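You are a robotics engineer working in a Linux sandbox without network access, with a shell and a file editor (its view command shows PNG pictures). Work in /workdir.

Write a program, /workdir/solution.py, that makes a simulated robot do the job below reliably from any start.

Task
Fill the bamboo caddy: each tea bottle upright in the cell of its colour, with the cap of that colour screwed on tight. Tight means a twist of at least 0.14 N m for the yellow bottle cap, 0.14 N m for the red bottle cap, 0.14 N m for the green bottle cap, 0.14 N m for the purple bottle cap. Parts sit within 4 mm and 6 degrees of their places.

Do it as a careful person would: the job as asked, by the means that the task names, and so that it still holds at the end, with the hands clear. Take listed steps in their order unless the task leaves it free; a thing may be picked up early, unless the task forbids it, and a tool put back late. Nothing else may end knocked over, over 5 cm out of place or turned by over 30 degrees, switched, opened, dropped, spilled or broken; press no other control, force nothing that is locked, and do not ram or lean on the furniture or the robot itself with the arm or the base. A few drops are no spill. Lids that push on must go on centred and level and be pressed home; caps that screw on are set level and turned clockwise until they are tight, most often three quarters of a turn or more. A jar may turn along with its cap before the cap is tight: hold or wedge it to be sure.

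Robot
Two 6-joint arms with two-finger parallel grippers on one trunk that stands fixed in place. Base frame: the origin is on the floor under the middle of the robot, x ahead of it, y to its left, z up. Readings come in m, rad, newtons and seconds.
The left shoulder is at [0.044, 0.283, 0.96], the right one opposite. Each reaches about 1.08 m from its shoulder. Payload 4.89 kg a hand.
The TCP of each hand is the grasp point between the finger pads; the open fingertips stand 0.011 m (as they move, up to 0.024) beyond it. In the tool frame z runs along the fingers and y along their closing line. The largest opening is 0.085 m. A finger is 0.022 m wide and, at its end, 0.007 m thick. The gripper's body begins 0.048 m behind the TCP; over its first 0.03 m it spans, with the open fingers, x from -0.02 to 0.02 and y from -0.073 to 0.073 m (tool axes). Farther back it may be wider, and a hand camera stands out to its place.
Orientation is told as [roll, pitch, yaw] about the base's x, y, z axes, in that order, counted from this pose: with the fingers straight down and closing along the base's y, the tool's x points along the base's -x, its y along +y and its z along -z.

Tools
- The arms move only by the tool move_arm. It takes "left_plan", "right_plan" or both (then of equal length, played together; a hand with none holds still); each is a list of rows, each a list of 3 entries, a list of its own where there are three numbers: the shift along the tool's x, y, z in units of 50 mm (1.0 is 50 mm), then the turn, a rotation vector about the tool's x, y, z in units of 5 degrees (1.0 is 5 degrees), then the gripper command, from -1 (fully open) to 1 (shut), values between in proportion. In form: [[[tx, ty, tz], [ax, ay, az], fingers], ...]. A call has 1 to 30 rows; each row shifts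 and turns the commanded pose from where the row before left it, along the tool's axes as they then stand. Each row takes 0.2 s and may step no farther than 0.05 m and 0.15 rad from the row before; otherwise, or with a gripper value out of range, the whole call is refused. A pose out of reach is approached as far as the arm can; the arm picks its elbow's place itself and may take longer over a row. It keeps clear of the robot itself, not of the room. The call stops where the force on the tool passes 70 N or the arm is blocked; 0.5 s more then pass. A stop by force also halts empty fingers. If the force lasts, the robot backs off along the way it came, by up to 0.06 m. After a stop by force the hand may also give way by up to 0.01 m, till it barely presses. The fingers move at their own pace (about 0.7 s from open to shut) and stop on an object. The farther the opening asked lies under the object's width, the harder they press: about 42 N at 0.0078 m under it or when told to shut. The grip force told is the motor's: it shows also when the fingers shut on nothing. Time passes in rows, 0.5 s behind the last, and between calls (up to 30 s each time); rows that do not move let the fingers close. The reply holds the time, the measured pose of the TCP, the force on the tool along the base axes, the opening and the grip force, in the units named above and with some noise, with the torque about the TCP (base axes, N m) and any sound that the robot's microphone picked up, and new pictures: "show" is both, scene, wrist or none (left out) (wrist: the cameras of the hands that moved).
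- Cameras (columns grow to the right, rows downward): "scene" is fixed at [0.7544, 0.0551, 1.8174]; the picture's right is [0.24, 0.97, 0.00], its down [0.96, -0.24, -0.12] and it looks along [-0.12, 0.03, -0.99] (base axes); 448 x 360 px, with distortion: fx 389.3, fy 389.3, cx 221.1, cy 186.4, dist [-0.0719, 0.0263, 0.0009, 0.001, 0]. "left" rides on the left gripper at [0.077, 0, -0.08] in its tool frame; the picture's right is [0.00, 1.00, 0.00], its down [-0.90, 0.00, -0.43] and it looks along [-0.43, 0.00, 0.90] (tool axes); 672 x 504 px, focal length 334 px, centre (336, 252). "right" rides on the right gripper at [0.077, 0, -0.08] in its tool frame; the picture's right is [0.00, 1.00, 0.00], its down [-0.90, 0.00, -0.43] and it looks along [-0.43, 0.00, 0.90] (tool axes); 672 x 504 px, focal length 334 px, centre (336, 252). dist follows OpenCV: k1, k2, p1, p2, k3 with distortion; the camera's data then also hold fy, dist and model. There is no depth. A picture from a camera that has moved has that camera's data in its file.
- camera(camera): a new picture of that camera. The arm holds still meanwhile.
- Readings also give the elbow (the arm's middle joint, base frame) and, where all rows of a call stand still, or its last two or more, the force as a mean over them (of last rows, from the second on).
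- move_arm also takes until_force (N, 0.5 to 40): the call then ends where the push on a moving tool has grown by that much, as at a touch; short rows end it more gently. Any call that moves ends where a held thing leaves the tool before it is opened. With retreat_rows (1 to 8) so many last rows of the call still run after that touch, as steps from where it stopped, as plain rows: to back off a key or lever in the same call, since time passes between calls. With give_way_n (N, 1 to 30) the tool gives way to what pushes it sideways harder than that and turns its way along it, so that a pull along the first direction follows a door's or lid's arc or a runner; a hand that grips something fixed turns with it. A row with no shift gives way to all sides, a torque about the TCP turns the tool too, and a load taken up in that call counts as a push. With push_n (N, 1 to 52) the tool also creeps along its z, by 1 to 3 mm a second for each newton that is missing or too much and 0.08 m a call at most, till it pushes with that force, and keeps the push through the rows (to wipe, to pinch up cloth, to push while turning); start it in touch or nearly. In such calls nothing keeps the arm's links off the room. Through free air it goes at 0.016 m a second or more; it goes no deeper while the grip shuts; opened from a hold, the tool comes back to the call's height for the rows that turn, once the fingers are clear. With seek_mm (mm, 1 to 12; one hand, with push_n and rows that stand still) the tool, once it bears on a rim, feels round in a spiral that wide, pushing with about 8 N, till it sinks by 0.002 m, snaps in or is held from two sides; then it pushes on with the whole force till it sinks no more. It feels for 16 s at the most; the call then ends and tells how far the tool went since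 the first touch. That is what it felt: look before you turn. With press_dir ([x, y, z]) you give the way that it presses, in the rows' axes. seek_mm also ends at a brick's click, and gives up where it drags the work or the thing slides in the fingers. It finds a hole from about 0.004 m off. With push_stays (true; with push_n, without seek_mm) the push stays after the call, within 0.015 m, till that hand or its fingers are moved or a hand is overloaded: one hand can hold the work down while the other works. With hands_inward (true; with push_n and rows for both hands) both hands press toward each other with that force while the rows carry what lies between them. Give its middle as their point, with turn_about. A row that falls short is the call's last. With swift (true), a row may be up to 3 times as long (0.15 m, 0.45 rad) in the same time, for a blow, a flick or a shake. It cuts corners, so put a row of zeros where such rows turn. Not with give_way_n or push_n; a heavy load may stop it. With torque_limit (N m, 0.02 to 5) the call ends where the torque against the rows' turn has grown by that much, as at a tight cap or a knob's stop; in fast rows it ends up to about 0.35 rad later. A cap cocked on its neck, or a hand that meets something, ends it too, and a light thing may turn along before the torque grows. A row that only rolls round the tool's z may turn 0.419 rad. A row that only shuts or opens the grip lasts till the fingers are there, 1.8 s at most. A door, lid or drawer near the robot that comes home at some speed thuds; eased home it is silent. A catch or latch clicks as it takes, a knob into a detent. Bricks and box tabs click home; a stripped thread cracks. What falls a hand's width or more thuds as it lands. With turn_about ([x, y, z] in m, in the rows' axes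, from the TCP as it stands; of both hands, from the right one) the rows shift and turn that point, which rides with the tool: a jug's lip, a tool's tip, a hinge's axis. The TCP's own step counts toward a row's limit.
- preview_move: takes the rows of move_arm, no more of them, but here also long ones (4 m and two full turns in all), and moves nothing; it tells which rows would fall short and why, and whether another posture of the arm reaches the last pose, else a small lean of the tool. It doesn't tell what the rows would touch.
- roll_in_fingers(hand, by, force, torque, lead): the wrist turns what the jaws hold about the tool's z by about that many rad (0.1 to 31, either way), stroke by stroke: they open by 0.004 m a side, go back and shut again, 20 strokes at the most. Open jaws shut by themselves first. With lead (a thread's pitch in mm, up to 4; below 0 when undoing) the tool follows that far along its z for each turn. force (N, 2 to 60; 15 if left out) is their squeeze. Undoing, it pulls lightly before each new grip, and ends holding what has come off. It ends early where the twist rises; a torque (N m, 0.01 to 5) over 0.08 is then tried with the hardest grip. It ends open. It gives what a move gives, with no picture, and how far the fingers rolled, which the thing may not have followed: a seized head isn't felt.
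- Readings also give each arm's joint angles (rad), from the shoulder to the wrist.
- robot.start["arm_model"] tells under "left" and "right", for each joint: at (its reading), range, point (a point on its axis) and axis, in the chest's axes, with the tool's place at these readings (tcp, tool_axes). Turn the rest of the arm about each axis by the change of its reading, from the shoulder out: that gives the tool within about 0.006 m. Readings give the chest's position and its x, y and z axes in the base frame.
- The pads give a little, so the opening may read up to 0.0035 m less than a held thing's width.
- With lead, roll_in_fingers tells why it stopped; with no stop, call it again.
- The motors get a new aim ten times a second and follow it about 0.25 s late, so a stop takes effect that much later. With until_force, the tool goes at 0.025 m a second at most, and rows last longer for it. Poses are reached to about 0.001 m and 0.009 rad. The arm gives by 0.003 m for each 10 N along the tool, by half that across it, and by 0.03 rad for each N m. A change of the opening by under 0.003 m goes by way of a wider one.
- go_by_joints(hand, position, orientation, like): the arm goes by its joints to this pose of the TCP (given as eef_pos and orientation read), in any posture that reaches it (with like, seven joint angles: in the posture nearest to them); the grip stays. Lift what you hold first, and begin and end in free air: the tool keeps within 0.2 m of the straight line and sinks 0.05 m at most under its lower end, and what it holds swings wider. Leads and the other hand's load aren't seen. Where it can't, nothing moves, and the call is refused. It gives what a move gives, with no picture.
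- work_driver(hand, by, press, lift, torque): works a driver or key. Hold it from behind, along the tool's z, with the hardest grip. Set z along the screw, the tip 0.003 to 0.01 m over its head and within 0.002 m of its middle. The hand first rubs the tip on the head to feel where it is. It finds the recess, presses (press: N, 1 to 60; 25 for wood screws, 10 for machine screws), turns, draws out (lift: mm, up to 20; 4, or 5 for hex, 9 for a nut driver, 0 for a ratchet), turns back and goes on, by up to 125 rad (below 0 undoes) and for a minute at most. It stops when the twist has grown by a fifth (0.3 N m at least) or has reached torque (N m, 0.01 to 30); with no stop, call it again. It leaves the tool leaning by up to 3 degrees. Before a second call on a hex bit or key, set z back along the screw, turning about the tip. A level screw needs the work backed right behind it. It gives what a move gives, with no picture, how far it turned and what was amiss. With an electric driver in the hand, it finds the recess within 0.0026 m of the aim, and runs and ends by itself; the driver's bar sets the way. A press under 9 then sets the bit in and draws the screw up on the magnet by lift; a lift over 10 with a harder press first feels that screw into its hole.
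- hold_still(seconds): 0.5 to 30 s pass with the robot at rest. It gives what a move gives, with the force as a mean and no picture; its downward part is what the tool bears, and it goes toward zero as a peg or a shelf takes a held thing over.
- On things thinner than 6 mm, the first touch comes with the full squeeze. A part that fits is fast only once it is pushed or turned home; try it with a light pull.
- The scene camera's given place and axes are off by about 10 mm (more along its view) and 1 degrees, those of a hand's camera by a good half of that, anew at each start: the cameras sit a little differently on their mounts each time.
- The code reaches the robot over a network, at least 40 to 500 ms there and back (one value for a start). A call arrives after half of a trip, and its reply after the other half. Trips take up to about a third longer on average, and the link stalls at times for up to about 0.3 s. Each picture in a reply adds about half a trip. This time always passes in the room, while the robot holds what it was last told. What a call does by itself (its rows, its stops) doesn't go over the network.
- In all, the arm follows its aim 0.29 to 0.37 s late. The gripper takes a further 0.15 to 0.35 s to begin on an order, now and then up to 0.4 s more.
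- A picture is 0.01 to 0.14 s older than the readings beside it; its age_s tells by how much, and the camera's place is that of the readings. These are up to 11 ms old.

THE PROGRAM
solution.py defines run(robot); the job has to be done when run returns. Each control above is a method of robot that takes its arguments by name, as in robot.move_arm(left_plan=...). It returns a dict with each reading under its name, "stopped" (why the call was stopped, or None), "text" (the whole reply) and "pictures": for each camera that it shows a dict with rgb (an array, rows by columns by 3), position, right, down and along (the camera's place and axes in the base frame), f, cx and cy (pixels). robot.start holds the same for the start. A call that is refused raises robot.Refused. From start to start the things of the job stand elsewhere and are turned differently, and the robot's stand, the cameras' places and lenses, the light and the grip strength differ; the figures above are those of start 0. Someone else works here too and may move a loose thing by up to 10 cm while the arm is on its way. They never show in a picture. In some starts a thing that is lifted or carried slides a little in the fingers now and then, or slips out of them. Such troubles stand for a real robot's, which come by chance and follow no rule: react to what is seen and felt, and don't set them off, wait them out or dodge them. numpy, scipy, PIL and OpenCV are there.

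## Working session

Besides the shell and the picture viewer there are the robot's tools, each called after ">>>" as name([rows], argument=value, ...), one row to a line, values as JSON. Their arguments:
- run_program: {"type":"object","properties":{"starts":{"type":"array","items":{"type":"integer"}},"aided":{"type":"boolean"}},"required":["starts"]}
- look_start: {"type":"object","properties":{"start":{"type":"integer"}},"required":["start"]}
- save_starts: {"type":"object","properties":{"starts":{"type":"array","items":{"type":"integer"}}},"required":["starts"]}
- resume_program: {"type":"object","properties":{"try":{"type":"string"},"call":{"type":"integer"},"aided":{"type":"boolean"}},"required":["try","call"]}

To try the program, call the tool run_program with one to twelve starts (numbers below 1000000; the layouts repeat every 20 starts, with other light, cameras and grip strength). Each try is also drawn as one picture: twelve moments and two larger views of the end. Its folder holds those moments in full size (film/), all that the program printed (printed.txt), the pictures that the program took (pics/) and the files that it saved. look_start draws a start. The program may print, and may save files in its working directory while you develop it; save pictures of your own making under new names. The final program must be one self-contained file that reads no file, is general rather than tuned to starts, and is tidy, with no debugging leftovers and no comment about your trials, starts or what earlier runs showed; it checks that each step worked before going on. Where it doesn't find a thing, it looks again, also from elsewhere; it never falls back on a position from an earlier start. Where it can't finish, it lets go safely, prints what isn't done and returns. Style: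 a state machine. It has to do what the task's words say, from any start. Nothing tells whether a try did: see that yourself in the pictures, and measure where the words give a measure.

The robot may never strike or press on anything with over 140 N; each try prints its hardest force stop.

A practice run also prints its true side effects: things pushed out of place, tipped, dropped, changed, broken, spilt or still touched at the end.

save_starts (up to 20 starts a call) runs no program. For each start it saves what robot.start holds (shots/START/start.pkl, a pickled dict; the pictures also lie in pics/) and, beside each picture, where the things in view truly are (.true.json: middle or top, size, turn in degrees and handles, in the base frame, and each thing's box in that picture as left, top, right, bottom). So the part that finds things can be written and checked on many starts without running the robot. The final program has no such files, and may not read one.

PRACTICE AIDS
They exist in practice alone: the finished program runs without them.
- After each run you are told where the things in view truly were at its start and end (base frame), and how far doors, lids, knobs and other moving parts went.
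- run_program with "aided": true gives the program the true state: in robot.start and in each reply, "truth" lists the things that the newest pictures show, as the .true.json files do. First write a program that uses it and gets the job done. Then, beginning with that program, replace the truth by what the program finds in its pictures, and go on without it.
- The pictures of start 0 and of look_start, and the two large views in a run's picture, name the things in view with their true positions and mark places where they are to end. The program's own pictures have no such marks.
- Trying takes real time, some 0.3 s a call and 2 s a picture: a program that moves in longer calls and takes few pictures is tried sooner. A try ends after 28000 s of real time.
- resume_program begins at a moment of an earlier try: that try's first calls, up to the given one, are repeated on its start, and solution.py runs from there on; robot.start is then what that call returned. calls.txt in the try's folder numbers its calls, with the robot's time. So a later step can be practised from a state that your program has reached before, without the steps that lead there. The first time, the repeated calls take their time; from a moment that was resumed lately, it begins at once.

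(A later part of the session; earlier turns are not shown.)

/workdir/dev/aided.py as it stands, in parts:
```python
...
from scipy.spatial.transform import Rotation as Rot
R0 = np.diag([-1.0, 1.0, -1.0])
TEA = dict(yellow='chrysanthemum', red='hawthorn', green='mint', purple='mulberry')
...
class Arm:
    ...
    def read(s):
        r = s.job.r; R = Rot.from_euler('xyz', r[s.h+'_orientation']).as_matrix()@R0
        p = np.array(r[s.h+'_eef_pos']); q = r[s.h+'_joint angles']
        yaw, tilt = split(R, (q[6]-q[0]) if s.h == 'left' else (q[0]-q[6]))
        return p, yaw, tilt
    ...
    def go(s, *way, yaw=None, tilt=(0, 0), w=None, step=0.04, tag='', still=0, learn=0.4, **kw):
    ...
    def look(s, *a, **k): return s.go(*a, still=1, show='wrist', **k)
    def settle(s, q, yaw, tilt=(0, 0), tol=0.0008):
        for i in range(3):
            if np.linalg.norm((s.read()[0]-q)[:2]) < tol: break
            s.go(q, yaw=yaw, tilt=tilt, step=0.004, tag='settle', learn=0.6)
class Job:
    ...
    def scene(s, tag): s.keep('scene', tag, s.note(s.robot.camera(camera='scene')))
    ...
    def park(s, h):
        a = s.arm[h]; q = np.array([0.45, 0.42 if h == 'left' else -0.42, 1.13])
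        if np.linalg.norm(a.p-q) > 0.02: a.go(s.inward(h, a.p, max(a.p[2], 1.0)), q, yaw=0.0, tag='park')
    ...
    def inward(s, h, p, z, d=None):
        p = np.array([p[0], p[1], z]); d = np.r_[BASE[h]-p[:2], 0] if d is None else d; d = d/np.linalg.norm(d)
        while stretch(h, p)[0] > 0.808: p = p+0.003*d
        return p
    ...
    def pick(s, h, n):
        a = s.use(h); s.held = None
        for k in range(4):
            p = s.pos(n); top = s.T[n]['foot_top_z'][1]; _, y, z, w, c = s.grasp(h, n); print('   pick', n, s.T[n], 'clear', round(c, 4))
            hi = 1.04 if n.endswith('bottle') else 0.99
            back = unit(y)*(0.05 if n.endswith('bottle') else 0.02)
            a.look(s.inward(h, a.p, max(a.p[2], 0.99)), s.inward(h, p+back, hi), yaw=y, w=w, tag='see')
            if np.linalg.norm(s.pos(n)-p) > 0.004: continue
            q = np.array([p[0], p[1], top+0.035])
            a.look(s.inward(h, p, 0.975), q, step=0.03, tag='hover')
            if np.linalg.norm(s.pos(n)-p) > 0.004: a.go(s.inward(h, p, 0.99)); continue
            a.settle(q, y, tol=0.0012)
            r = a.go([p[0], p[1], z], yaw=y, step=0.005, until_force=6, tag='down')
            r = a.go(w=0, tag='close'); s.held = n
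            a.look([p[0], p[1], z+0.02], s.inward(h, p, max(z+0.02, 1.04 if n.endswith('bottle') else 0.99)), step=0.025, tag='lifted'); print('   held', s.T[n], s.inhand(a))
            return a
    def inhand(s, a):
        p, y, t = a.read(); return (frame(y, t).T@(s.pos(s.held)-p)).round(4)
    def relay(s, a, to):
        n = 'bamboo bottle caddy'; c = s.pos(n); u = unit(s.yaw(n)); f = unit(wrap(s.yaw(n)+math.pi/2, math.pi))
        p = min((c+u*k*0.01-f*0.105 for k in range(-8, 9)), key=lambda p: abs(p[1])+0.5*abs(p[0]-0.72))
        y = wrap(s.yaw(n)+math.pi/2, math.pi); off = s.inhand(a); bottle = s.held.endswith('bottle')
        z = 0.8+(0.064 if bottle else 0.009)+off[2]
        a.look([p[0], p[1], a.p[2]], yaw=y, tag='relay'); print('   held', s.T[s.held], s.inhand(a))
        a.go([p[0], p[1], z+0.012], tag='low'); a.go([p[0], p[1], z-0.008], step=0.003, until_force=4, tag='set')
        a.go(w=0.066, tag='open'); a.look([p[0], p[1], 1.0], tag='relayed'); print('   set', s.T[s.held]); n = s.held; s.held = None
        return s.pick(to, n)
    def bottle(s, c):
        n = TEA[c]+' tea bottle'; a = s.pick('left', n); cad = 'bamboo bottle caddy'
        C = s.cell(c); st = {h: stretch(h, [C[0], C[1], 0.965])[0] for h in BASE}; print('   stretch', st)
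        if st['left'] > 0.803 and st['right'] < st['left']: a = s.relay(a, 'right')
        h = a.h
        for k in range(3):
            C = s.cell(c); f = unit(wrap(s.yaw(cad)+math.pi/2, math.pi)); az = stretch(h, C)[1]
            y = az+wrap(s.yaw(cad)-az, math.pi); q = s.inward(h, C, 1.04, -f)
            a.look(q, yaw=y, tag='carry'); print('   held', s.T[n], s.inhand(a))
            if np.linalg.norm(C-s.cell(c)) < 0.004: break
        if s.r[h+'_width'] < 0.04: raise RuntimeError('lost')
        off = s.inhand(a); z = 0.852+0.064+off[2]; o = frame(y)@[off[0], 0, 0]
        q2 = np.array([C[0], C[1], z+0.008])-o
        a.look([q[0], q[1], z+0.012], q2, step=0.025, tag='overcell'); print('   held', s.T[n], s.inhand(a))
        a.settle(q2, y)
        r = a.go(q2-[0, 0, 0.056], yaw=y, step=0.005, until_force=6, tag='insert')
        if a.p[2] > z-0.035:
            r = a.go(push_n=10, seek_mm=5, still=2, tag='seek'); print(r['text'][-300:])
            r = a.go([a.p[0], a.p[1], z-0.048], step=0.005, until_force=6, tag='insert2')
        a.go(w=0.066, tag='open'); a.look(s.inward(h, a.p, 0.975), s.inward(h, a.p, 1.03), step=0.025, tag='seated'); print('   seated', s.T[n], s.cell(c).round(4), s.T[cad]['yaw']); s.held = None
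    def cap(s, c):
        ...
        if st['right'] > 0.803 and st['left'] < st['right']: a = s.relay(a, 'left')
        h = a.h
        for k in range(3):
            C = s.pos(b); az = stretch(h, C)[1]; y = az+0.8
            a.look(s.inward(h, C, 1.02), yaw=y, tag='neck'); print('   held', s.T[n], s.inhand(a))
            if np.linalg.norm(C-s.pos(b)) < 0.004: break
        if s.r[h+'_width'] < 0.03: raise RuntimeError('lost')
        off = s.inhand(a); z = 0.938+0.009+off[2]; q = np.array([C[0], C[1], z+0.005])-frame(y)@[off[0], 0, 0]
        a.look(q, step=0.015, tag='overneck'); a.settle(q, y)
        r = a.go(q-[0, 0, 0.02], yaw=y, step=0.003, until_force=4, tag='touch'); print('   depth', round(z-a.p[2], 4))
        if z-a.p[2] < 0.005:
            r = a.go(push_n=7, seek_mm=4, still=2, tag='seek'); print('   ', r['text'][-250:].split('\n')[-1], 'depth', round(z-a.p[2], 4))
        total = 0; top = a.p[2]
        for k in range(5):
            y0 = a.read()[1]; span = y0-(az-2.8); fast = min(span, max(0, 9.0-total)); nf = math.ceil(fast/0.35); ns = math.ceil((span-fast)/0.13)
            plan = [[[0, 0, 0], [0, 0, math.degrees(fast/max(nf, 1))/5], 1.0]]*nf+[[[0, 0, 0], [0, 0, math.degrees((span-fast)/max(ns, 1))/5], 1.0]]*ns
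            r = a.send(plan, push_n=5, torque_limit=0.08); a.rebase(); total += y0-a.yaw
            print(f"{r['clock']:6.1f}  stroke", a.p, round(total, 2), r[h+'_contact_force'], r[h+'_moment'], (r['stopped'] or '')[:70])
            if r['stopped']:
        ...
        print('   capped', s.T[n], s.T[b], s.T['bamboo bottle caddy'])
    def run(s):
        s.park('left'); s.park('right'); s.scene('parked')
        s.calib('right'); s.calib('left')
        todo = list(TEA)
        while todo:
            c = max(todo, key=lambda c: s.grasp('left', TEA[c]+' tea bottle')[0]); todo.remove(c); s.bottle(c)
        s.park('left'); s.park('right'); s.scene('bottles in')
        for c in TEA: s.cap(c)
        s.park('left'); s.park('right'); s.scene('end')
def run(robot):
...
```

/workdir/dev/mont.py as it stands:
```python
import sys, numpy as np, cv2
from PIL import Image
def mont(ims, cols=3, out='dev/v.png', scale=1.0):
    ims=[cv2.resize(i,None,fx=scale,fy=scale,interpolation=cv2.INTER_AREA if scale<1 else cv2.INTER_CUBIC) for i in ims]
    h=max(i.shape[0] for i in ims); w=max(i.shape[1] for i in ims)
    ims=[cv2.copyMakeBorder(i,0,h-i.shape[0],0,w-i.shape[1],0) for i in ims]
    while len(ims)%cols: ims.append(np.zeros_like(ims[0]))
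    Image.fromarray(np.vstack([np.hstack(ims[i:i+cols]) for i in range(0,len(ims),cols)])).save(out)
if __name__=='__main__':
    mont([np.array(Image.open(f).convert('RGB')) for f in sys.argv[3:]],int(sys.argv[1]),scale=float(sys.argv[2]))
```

>>> run_program(starts=[30,21], aided=true)

```text
start 30: the program ran to its end; ended at 550 s after 206 calls; force stops 0; side effects: none; picture: runs/011_start30/film.png
truly, at the start (base frame, m): bamboo bottle caddy middle [0.843, -0.047, 0.826], turned -89.0 degrees; chrysanthemum tea bottle middle [0.875, 0.184, 0.874], turned -172.0 degrees; hawthorn tea bottle middle [0.772, 0.287, 0.872], turned -102.0 degrees; mint tea bottle middle [0.795, 0.197, 0.872], turned 30.0 degrees; mulberry tea bottle middle [0.885, 0.252, 0.873], turned -9.0 degrees; yellow bottle cap middle [0.714, -0.243, 0.817], turned -90.0 degrees; red bottle cap middle [0.79, -0.319, 0.817], turned -90.0 degrees; green bottle cap middle [0.79, -0.243, 0.817], turned -90.0 degrees; purple bottle cap middle [0.714, -0.319, 0.817], turned -90.0 degrees; cap board middle [0.752, -0.281, 0.805], turned -90.0 degrees; bottle board middle [0.813, 0.238, 0.805], turned -98.0 degrees
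truly, at the end (base frame, m): bamboo bottle caddy middle [0.843, -0.047, 0.826], turned -89.0 degrees; chrysanthemum tea bottle middle [0.842, 0.055, 0.874], turned 178.0 degrees; hawthorn tea bottle middle [0.843, -0.013, 0.874], turned -2.0 degrees; mint tea bottle middle [0.843, -0.081, 0.874], turned 88.0 degrees; mulberry tea bottle middle [0.844, -0.149, 0.874], turned 88.0 degrees; yellow bottle cap middle [0.842, 0.055, 0.933], turned -33.0 degrees; red bottle cap middle [0.843, -0.013, 0.932], turned -19.0 degrees; green bottle cap middle [0.843, -0.081, 0.933], turned -24.0 degrees; purple bottle cap middle [0.844, -0.149, 0.933], turned -25.0 degrees
truly, parts that move: kitchen scale tare button slides from 0 (shut) to 2 (open) mm: -0 at the start, -0 to -0 on the way, -0 at the end; kettle switch turns from 0 (shut) to 14 (open) degrees: 0 at the start, 0 to 0 on the way, 0 at the end
0.1 -0. ] F [-0.7, 0.5, 0.5] [-0.02, 0.01, -0.01] 0.0409 34.8 
 504.1 r settle     [ 0.8439 -0.1493  0.9699] 0.97 e [-0.1 -0.3  1. ] [-0.1 -0.1 -0.1] F [0.5, 0.0, 0.2] [-0.01, 0.03, 0.02] 0.0409 34.6 
 506.2 r touch      [ 0.844  -0.1486  0.9559] 0.98 e [0.  0.4 7. ] [0.4 0.  0.4] F [0.6, -0.5, 0.8] [-0.05, -0.06, 0.0] 0.0409 35.1 stopped in row 7 (right hand): the force on the tool changed by as muc
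   depth 0.008
 509.3  stroke [ 0.844  -0.1492  0.9538] 3.61 [-0.1, -0.4, 4.9] [0.01, 0.1, 0.08] 
 511.4 r open       [ 0.8441 -0.1491  0.9516] -2.63 e [ 0.1  0.1 -2.2] [ 0.2 -0.1  0. ] F [-0.2, -1.2, -0.5] [-0.01, 0.03, 0.0] 0.0565 0.1 
      back [ 0.8445 -0.1484  0.9528]
 517.2 r regrip     [ 0.8441 -0.1487  0.9527] 2.97 e [-0.4 -0.3 -0.1] [-0.1  0.1 -0.1] F [-0.7, -0.6, 0.2] [-0.02, 0.03, -0.01] 0.0406 34.7 
 521.6  stroke [ 0.8442 -0.1488  0.9501] 9.21 [0.4, -0.5, 4.4] [0.03, 0.01, 0.03] 
 523.0 r open       [ 0.8441 -0.1489  0.9481] -2.63 e [-0.1 -0.1 -2. ] [0. 0. 0.] F [-0.2, -0.3, 0.3] [0.02, 0.02, 0.0] 0.0559 0.1 
      back [ 0.8437 -0.1483  0.9488]
 528.9 r regrip     [ 0.8438 -0.1485  0.9491] 2.97 e [ 0.1 -0.2  0.3] [-0.  -0.1 -0.1] F [-0.1, -1.0, -0.2] [-0.01, -0.02, -0.02] 0.0408 34.7 
 534.7  stroke [ 0.8449 -0.1489  0.9478] 12.27 [-0.2, -0.3, 0.1] [-0.02, 0.02, -0.07] stopped in row 26 (right hand): the torque grew by the amount asked; t
      twist 12.31 [-0.04, 0.07, 0.01] [ 0.8452 -0.1489  0.9478]
      twist 12.37 [-0.04, 0.11, 0.09] [ 0.8452 -0.1489  0.9478]
      twist 12.41 [-0.01, 0.08, 0.15] [ 0.845  -0.1488  0.9478]
      twist 12.47 [-0.03, 0.05, 0.24] [ 0.845  -0.1488  0.9478]
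 542.7 r open       [ 0.8452 -0.1492  0.9453] -0.29 e [ 0.2 -0.4 -2.5] [0. 0. 0.] F [0.3, 0.6, 0.0] [-0.02, -0.01, -0.01] 0.0568 0.1 
 545.1 r capped     [ 0.8452 -0.1507  1.0189] -0.29 e [ 0.1 -1.7 -1.1] [ 0.1 -0.   0. ] F [0.1, -0.7, -0.3] [0.01, -0.02, -0.01] 0.0568 0.1 
   capped {'name': 'purple bottle cap', 'centre': [0.844, -0.149, 0.933], 'size': [0.041, 0.041, 0.018], 'yaw': -25.0, 'tilt': 0, 'foot_top_z': [0.924, 0.941]} {'name': 'mulberry tea bottle', 'centre': [0.844, -0.149, 0.874], 'size': [0.048, 0.048, 0.128], 'yaw': 88.0, 'tilt': 0, 'foot_top_z': [0.81, 0.938]} {'name': 'bamboo bottle caddy', 'centre': [0.843, -0.047, 0.826], 'size': [0.28, 0.068, 0.052], 'yaw': -89.0, 'tilt': 0, 'foot_top_z': [0.8, 0.852]}
 549.3 r park       [ 0.4489 -0.4185  1.1279] -0.01 e [-1.1  1.5 -2.1] [ 0.5  0.1 -0.5] F [0.4, -0.5, 0.1] [-0.02, 0.0, 0.01] 0.0568 0.0

start 21: the program ran to its end; ended at 392 s after 161 calls; force stops 0; side effects: none; picture: runs/011_start21/film.png
truly, at the start (base frame, m): bamboo bottle caddy middle [0.615, -0.031, 0.826], turned -126.0 degrees; chrysanthemum tea bottle middle [0.684, 0.195, 0.872], turned -90.0 degrees; hawthorn tea bottle middle [0.595, 0.288, 0.872], turned -98.0 degrees; mint tea bottle middle [0.588, 0.202, 0.872], turned -90.0 degrees; mulberry tea bottle middle [0.691, 0.281, 0.872], turned -98.0 degrees; yellow bottle cap middle [0.654, -0.227, 0.817], turned -91.0 degrees; red bottle cap middle [0.728, -0.305, 0.817], turned -91.0 degrees; green bottle cap middle [0.73, -0.229, 0.817], turned -91.0 degrees; purple bottle cap middle [0.652, -0.303, 0.817], turned -91.0 degrees; cap board middle [0.691, -0.266, 0.805], turned -91.0 degrees; bottle board middle [0.64, 0.242, 0.805], turned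 -94.0 degrees; kitchen scale tare button middle [0.814, -0.32, 0.819], slid to -0.0 (shut 0.0, open 0.002); kitchen scale middle [0.9, -0.265, 0.809], turned -90.0 degrees; rock sugar tub middle [0.9, 0.14, 0.835], turned -87.0 degrees
truly, at the end (base frame, m): bamboo bottle caddy middle [0.615, -0.031, 0.826], turned -126.0 degrees; chrysanthemum tea bottle middle [0.675, 0.051, 0.874], turned 51.0 degrees; hawthorn tea bottle middle [0.635, -0.004, 0.874], turned -39.0 degrees; mint tea bottle middle [0.594, -0.059, 0.874], turned 51.0 degrees; mulberry tea bottle middle [0.554, -0.113, 0.874], turned 141.0 degrees; yellow bottle cap middle [0.675, 0.051, 0.933], turned -19.0 degrees; red bottle cap middle [0.635, -0.004, 0.933], turned -60.0 degrees; green bottle cap middle [0.594, -0.059, 0.933], turned -20.0 degrees; purple bottle cap middle [0.554, -0.113, 0.933], turned -19.0 degrees; bottle board middle [0.64, 0.242, 0.805], turned -94.0 degrees; cap board middle [0.691, -0.266, 0.805], turned -91.0 degrees
truly, parts that move: kitchen scale tare button slides from 0 (shut) to 2 (open) mm: -0 at the start, -0 to -0 on the way, -0 at the end; kettle switch turns from 0 (shut) to 14 (open) degrees: 0 at the start, 0 to 0 on the way, 0 at the end
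tilt': 0, 'foot_top_z': [0.994, 1.011]} [-0.0006 -0.0003  0.0179]
 349.6 r overneck   [ 0.5532 -0.1131  0.9709] 1.13 e [-0.5  0.4  1. ] [0.  0.1 0.1] F [0.3, 0.5, 0.0] [-0.03, -0.01, 0.0] 0.0406 29.0 
 351.6 r touch      [ 0.5533 -0.1132  0.956 ] 1.13 e [-0.4  0.3  6.1] [-0.1  0.   0.1] F [-0.2, -0.9, 0.6] [-0.04, -0.05, -0.02] 0.0406 28.7 stopped in row 7 (right hand): the force on the tool changed by as muc
   depth 0.0089
 354.4  stroke [ 0.5533 -0.1136  0.9542] 3.6 [-0.5, -1.0, 2.7] [0.02, 0.01, 0.02] 
 355.9 r open       [ 0.5532 -0.1135  0.9533] -2.48 e [-0.1  0.1 -0.9] [-0.2 -0.3 -0.1] F [-0.6, 0.1, 0.0] [0.02, -0.01, -0.01] 0.0562 0.1 
      back [ 0.5531 -0.1129  0.9543]
 361.6 r regrip     [ 0.5531 -0.113   0.9545] 3.13 e [ 0.  -0.1  0.2] [0. 0. 0.] F [-0.5, -0.1, -0.4] [0.01, -0.04, 0.01] 0.0409 28.0 
 365.9  stroke [ 0.5532 -0.1129  0.9519] 9.22 [-0.2, -1.1, 4.7] [0.03, 0.06, 0.0] 
 367.8 r open       [ 0.5528 -0.114   0.9498] -2.48 e [-0.4 -1.1 -2.1] [-0.  -0.2  0. ] F [1.0, 0.3, 0.2] [-0.01, 0.0, 0.01] 0.0555 0.1 
      back [ 0.5536 -0.113   0.9507]
 373.2 r regrip     [ 0.5535 -0.1132  0.951 ] 3.13 e [-0.1 -0.2  0.3] [ 0.1 -0.  -0.1] F [-0.9, -0.1, -0.3] [0.0, -0.01, -0.02] 0.0408 28.5 
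 378.9  stroke [ 0.5546 -0.1131  0.9496] 12.25 [2.2, -0.2, 0.3] [0.02, -0.04, -0.12] stopped in row 26 (right hand): the torque grew by the amount asked; t
      twist 12.3 [0.0, 0.06, 0.01] [ 0.5546 -0.1129  0.9495]
      twist 12.34 [-0.05, -0.01, 0.08] [ 0.5547 -0.1129  0.9495]
      twist 12.4 [0.01, 0.03, 0.18] [ 0.5548 -0.1133  0.9495]
      twist 12.45 [-0.02, 0.03, 0.24] [ 0.5548 -0.1134  0.9494]
 386.3 r open       [ 0.5548 -0.1134  0.9495] -0.1 e [0.  0.  0.1] [-0.  -0.1  0.1] F [0.0, 0.7, 0.3] [0.01, -0.02, 0.01] 0.056 0.2 
 388.6 r capped     [ 0.5544 -0.1136  1.0174] -0.11 e [-0.4 -0.2 -2.6] [-0.  -0.1 -0.4] F [0.5, 0.5, -0.2] [-0.02, 0.0, -0.02] 0.056 0.0 
   capped {'name': 'purple bottle cap', 'centre': [0.554, -0.113, 0.933], 'size': [0.041, 0.041, 0.018], 'yaw': -19.0, 'tilt': 0, 'foot_top_z': [0.924, 0.941]} {'name': 'mulberry tea bottle', 'centre': [0.554, -0.113, 0.874], 'size': [0.048, 0.048, 0.128], 'yaw': 141.0, 'tilt': 0, 'foot_top_z': [0.81, 0.938]} {'name': 'bamboo bottle caddy', 'centre': [0.615, -0.031, 0.826], 'size': [0.28, 0.068, 0.052], 'yaw': -126.0, 'tilt': 0, 'foot_top_z': [0.8, 0.852]}
 391.6 r park       [ 0.448  -0.4215  1.1299] -0.01 e [-2.  -1.5 -0.1] [ 0.2  0.2 -0.5] F [1.2, -0.2, 0.6] [-0.01, 0.03, 0.02] 0.056 0.1
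```

```bash
cd /workdir; for r in runs/011_*; do echo $r; grep -E "MOVED|depth|seek|stroke.*stopped|clear|FAILED" $r/printed.txt | sed -E "s/\{'name.*\}//" | cut -c1-150; done; grep -E "held" runs/011_*/printed.txt | sed -E "s/.*'name': '([a-z]*).*'tilt': ([0-9]*).*\} /\1 \2 /" | paste - - - - | head -30
```

```text
runs/011_start21
   pick mint tea bottle  clear 0.0138
   pick hawthorn tea bottle  clear 0.0374
   pick chrysanthemum tea bottle  clear 0.021
   pick mulberry tea bottle  clear 0.116
   pick yellow bottle cap  clear 0.016
   depth 0.0085
 202.0  stroke [0.6746 0.0513 0.949 ] 12.24 [1.6, -0.2, 0.8] [-0.04, 0.0, -0.04] stopped in row 26 (right hand): the torque grew by the amount asked; 
   pick red bottle cap  clear 0.0165
   MOVED red bottle cap [0.728, -0.305, 0.817] -91.0 -> [0.717, -0.276, 0.817] -93.0 0
   pick red bottle cap  clear 0.0118
   depth 0.0079
 268.4  stroke [ 0.6348 -0.0041  0.9508] 12.28 [0.0, 1.5, -0.7] [-0.01, -0.02, -0.1] stopped in row 26 (right hand): the torque grew by the amount ask
   pick green bottle cap  clear 0.044
   depth 0.0083
 325.0  stroke [ 0.5952 -0.0593  0.9486] 12.27 [0.8, 0.2, 0.1] [0.01, 0.01, -0.04] stopped in row 26 (right hand): the torque grew by the amount asked
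   pick purple bottle cap  clear 0.1029
   depth 0.0089
 378.9  stroke [ 0.5546 -0.1131  0.9496] 12.25 [2.2, -0.2, 0.3] [0.02, -0.04, -0.12] stopped in row 26 (right hand): the torque grew by the amount ask
runs/011_start30
   pick hawthorn tea bottle  clear 0.0096
   pick hawthorn tea bottle  clear 0.0581
   pick mint tea bottle  clear 0.0137
   pick mint tea bottle  clear 0.0467
   pick chrysanthemum tea bottle  clear 0.0172
   pick mulberry tea bottle  clear 0.0943
   pick mulberry tea bottle  clear 0.0418
   pick yellow bottle cap  clear 0.0167
   pick yellow bottle cap  clear 0.0282
   depth 0.0085
 347.8  stroke [0.8415 0.0553 0.9481] 12.27 [-1.0, -1.2, -0.2] [-0.07, 0.03, -0.16] stopped in row 26 (left hand): the torque grew by the amount asked
   pick red bottle cap  clear 0.0166
   depth 0.0083
 414.0  stroke [ 0.8427 -0.0131  0.948 ] 12.26 [-1.2, 0.5, -0.6] [0.03, -0.07, -0.04] stopped in row 26 (right hand): the torque grew by the amount as
   pick green bottle cap  clear 0.008
   depth 0.0081
 476.3  stroke [ 0.8437 -0.0806  0.9454] 12.24 [-1.4, -0.4, 0.1] [-0.01, -0.02, -0.06] stopped in row 26 (right hand): the torque grew by the amount a
   pick purple bottle cap  clear 0.1039
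   depth 0.008
 534.7  stroke [ 0.8449 -0.1489  0.9478] 12.27 [-0.2, -0.3, 0.1] [-0.02, 0.02, -0.07] stopped in row 26 (right hand): the torque grew by the amount as
mint 0 [0.     0.0001 0.0249]	mint 0 [ 0.0008 -0.0006  0.0243]	mint 0 [0.0006 0.0003 0.0247]	hawthorn 1 [ 0.0013 -0.0003  0.0241]
hawthorn 0 [0.0011 0.0003 0.0243]	hawthorn 1 [ 0.0013 -0.0003  0.0244]	chrysanthemum 1 [0.0002 0.0003 0.0245]	chrysanthemum 0 [0.0002 0.0003 0.0243]
chrysanthemum 0 [ 0.0001 -0.0004  0.0242]	mulberry 0 [0.0005 0.0004 0.0256]	mulberry 1 [ 0.0006 -0.0001  0.0262]	mulberry 1 [ 0.0009 -0.0001  0.0259]
yellow 0 [0.0013 0.0002 0.018 ]	yellow 0 [0.0012 0.0003 0.0182]	red 0 [ 0.0004 -0.0002  0.019 ]	red 1 [-0.0006  0.      0.019 ]
green 0 [ 0.0006 -0.0003  0.0169]	green 0 [ 0.0002 -0.0002  0.0163]	purple 0 [0.0004 0.0005 0.0179]	purple 0 [-0.0006 -0.0003  0.0179]
hawthorn 0 [ 0.0018 -0.0005  0.0257]	hawthorn 1 [ 0.0016 -0.0002  0.0254]	hawthorn 0 [ 0.0012 -0.0001  0.0251]	hawthorn 0 [ 0.0006 -0.0003  0.0254]
hawthorn 0 [0.0009 0.0005 0.0254]	mint 1 [ 0.0002 -0.0003  0.0255]	mint 1 [-0.0006  0.0001  0.0257]	mint 0 [ 0.0005 -0.      0.0253]
mint 0 [0.0011 0.     0.0251]	mint 0 [ 0.001  -0.0003  0.0254]	chrysanthemum 4 [-0.0009  0.0012  0.0259]	chrysanthemum 4 [-0.0013  0.0007  0.0256]
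chrysanthemum 4 [-0.0011  0.001   0.0264]	mulberry 5 [0.0009 0.0003 0.027 ]	mulberry 5 [ 0.0003 -0.0002  0.0265]	mulberry 0 [0.0001 0.0001 0.0253]
mulberry 0 [-0.0004  0.0002  0.0259]	mulberry 0 [ 0.     -0.      0.0257]	yellow 0 [-0.0016  0.      0.0179]	yellow 0 [-0.0013  0.0005  0.0171]
yellow 1 [-0.001  -0.0001  0.0183]	yellow 1 [-0.0009 -0.0001  0.0182]	red 0 [0.0006 0.0002 0.0175]	red 0 [0.0006 0.0002 0.0174]
green 0 [ 0.0007 -0.0003  0.0148]	green 0 [ 0.0009 -0.0001  0.0141]	purple 0 [-0.0002 -0.0005  0.0167]	purple 0 [ 0.     -0.0001  0.0169]
```

```bash
cd /workdir; for r in runs/011_*; do ls -l --time-style=full-iso $r $r/pics | awk '{print $7, $9}' | sort | sed -n '3p;$p'; ls -l --time-style=full-iso $r | awk '{print $7,$9}' | paste -s; done; grep -A12 "pick chrysanthemum" runs/011_start30/printed.txt | sed -E "s/'size': [^]]*\], //" | cut -c1-200; python3 -c "
import pickle,sys; sys.path.insert(0,'dev')
from mont import *
L=pickle.load(open('runs/011_start30/log.pkl','rb'))
print([(i,l['tag']) for i,l in enumerate(L)])
mont([l['pic']['rgb'] for l in L[1:13]],4,scale=0.6)
"
```

```text
 
18:32:11.963668710 film
 	00:00:00.000000000 calls.txt	18:32:11.963668710 film	00:00:00.000000000 film.png	18:31:33.595667799 log.pkl	18:31:33.438474806 pics	18:31:32.055667763 printed.txt	18:19:34.809360645 solution.py
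 
18:36:27.175674766 film
 	00:00:00.000000000 calls.txt	18:36:27.175674766 film	00:00:00.000000000 film.png	18:35:47.647673828 log.pkl	18:35:47.528163103 pics	18:35:46.159695782 printed.txt	18:19:34.752227173 solution.py
   pick chrysanthemum tea bottle {'name': 'chrysanthemum tea bottle', 'centre': [0.875, 0.184, 0.874], 'yaw': -172.0, 'tilt': 4, 'foot_top_z': [0.808, 0.94]} clear 0.0172
 176.6 l see        [0.8601 0.1405 1.0392] -1.43 e [-2.  -0.9 -0.8] [-0.1  0.1 -0.2] F [0.6, 0.5, -0.6] [-0.04, -0.01, 0.0] 0.0662 0.0 
 178.5 l hover      [0.8752 0.1824 0.9756] -1.43 e [ 0.2 -1.6  0.6] [ 0.  -0.1 -0.1] F [-0.6, -0.4, -0.8] [0.0, 0.03, 0.0] 0.0662 0.0 
 179.7 l settle     [0.8751 0.1835 0.9757] -1.43 e [ 0.1 -0.5  0.7] [ 0.  -0.2 -0.2] F [0.4, 0.2, 0.1] [0.01, -0.02, -0.01] 0.0662 0.0 
 183.5 l down       [0.8741 0.1846 0.8998] -1.43 e [-0.9  0.6 -1.2] [ 0.  -0.1 -0.2] F [-0.5, -0.6, 0.2] [0.01, 0.05, 0.02] 0.0662 0.0 
 185.5 l close      [0.8751 0.1848 0.8997] -1.43 e [ 0.5  0.6 -0.8] [0.  0.  0.1] F [0.1, 0.6, 0.2] [-0.04, -0.03, -0.03] 0.0492 34.5 
 188.1 l lifted     [0.8757 0.1847 1.0389] -1.43 e [ 0.7  0.7 -1.1] [-0.   0.1  0. ] F [0.1, -0.3, -2.4] [-0.02, 0.01, 0.0] 0.0492 34.7 
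   held {'name': 'chrysanthemum tea bottle', 'centre': [0.877, 0.184, 1.013], 'yaw': -172.0, 'tilt': 4, 'foot_top_z': [0.947, 1.079]} [-0.0009  0.0012  0.0259]
   stretch {'left': 0.7917371151293686, 'right': 0.8418638757716472}
 190.4 l carry      [0.8265 0.0552 1.0396] -1.55 e [ 0.3  0.5 -0.4] [0.2 0.5 0.1] F [0.0, -0.3, -1.6] [0.02, 0.03, 0.04] 0.0492 34.8 
   held {'name': 'chrysanthemum tea bottle', 'centre': [0.827, 0.054, 1.014], 'yaw': -179.0, 'tilt': 4, 'foot_top_z': [0.948, 1.079]} [-0.0013  0.0007  0.0256]
 192.9 l overcell   [0.841  0.0561 0.9484] -1.55 e [-0.2 -0.2 -1.2] [-0.1  0.1  0.1] F [-0.6, 0.6, -2.0] [0.05, -0.01, 0.0] 0.0492 34.4 
   held {'name': 'chrysanthemum tea bottle', 'centre': [0.842, 0.055, 0.922], 'yaw': -179.0, 'tilt': 4, 'foot_top_z': [0.856, 0.988]} [-0.0011  0.001   0.0264]
[(0, 'parked'), (1, 'calib'), (2, 'calib'), (3, 'calib'), (4, 'calib'), (5, 'calib'), (6, 'calib'), (7, 'calib'), (8, 'calib'), (9, 'see'), (10, 'hover'), (11, 'lifted'), (12, 'relay'), (13, 'relayed'), (14, 'see'), (15, 'hover'), (16, 'lifted'), (17, 'carry'), (18, 'overcell'), (19, 'seated'), (20, 'see'), (21, 'hover'), (22, 'lifted'), (23, 'relay'), (24, 'relayed'), (25, 'see'), (26, 'hover'), (27, 'lifted'), (28, 'carry'), (29, 'overcell'), (30, 'seated'), (31, 'see'), (32, 'hover'), (33, 'lifted'), (34, 'carry'), (35, 'overcell'), (36, 'seated'), (37, 'see'), (38, 'hover'), (39, 'lifted'), (40, 'relay'), (41, 'relayed'), (42, 'see'), (43, 'hover'), (44, 'lifted'), (45, 'carry'), (46, 'overcell'), (47, 'seated'), (48, 'bottles in'), (49, 'see'), (50, 'hover'), (51, 'lifted'), (52, 'relay'), (53, 'relayed'), (54, 'see'), (55, 'hover'), (56, 'lifted'), (57, 'neck'), (58, 'overneck'), (59, 'capped'), (60, 'see'), (61, 'hover'), (62, 'lifted'), (63, 'neck'), (64, 'overneck'),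 (65, 'capped'), (66, 'see'), (67, 'hover'), (68, 'lifted'), (69, 'neck'), (70, 'overneck'), (71, 'capped'), (72, 'see'), (73, 'hover'), (74, 'lifted'), (75, 'neck'), (76, 'overneck'), (77, 'capped'), (78, 'end')]
```

View /workdir/dev/v.png

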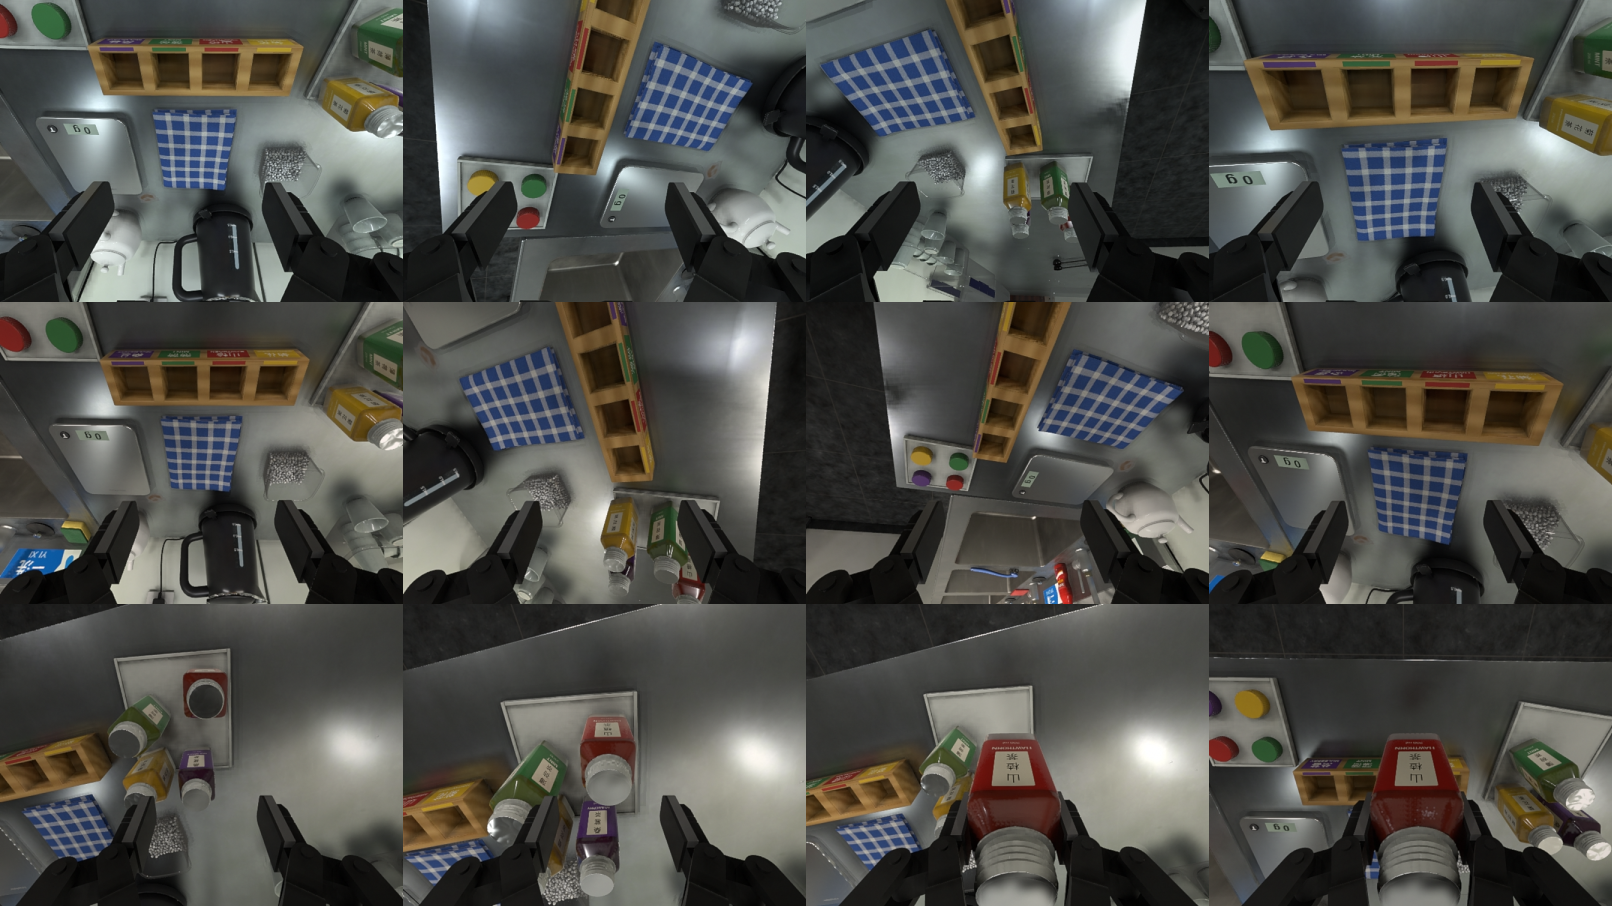

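```bash
cd /workdir; grep -A18 "pick chrysanthemum" runs/011_start30/printed.txt | tail -6| sed -E "s/'size': [^]]*\], //" | cut -c1-200; python3 - <<'E'
s=open('dev/aided.py').read()
s=s.replace("R0 = np.diag","""import builtins
TRACE = open('trace.txt', 'w')
def print(*a):
    t = ' '.join(map(str, a)); TRACE.write(t+'\\n'); TRACE.flush()
    if 'MOVED' in t or 'FAILED' in t: builtins.print(t[:200])
R0 = np.diag""",1)
s=s.replace("todo.remove(c); s.bottle(c)","todo.remove(c); s.guard(s.bottle, c, TEA[c]+' tea bottle')")
s=s.replace("        for c in TEA: s.cap(c)","        for c in TEA:\n            if c not in s.bad: s.guard(s.cap, c, c+' bottle cap')")
s=s.replace("    def run(s):\n","""    def guard(s, f, c, n):
        for k in range(2):
            try: return f(c)
            except RuntimeError as e:
                s.held = None
                for a in s.arm.values():
                    if a.p[0] > 0.5: a.look(s.inward(a.h, a.p, 1.1), w=0.085, tag='lost')
                s.park('left'); s.park('right'); s.scene('lost'); print('FAILED', e, s.r['clock'], {k: v for k, v in s.T[n].items() if k != 'size'})
                if s.T[n]['tilt'] > 12 or s.T[n]['centre'][2] < 0.79: break
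        s.bad.add(c)
    def run(s):
        s.bad = set()
""")
s=s.replace("print('   held', s.T[n], s.inhand(a))\n            return a","print('   held', s.T[n], s.inhand(a))\n            if s.r[h+'_width'] < 0.03: raise RuntimeError('lost at lift')\n            return a")
s=s.replace("        a.go([p[0], p[1], z+0.012], tag='low')","        if s.r[a.h+'_width'] < 0.03: raise RuntimeError('lost at relay')\n        a.go([p[0], p[1], z+0.012], tag='low')")
s=s.replace("        a.settle(q2, y)\n","        if s.r[h+'_width'] < 0.04: raise RuntimeError('lost over cell')\n        a.settle(q2, y)\n")
s=s.replace("tag='overneck'); a.settle(q, y)\n","tag='overneck'); a.settle(q, y)\n        if s.r[h+'_width'] < 0.03: raise RuntimeError('lost over neck')\n")
open('dev/aided.py','w').write(s)
E
cp dev/aided.py solution.py
```

```text
 196.4 l insert     [0.8415 0.0568 0.9013] -1.55 e [0.3 0.5 7.7] [-0.   0.3  0. ] F [-0.5, -0.3, -2.1] [-0.06, 0.08, 0.0] 0.0482 30.9 stopped in row 12 (left hand): the force on the tool changed by as
 198.0 l open       [0.8413 0.0567 0.9013] -1.55 e [-0.2 -0.1  0. ] [ 0.2 -0.3 -0. ] F [0.8, 0.4, 0.4] [0.0, 0.0, -0.01] 0.0662 0.0 
 200.6 l seated     [0.8318 0.0597 1.0312] -1.55 e [-1.5 -0.9  1.2] [ 0.2 -0.3 -0. ] F [1.4, 0.0, -0.4] [-0.01, 0.03, -0.02] 0.0662 0.2 
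   seated {'name': 'chrysanthemum tea bottle', 'centre': [0.842, 0.056, 0.874], 'yaw': -179.0, 'tilt': 0, 'foot_top_z': [0.81, 0.938]} [0.8412 0.055  0.826 ] -89.0
   pick mulberry tea bottle {'name': 'mulberry tea bottle', 'centre': [0.885, 0.252, 0.873], 'yaw': -9.0, 'tilt': 5, 'foot_top_z': [0.808, 0.939]} clear 0.0943
 204.6 l see        [0.8935 0.2515 1.0389] -0.16 e [ 0.3 -1.  -1.1] [-0.2 -0.4 -0.1] F [0.7, -0.2, 0.5] [-0.03, 0.02, 0.0] 0.0662 0.1 
```

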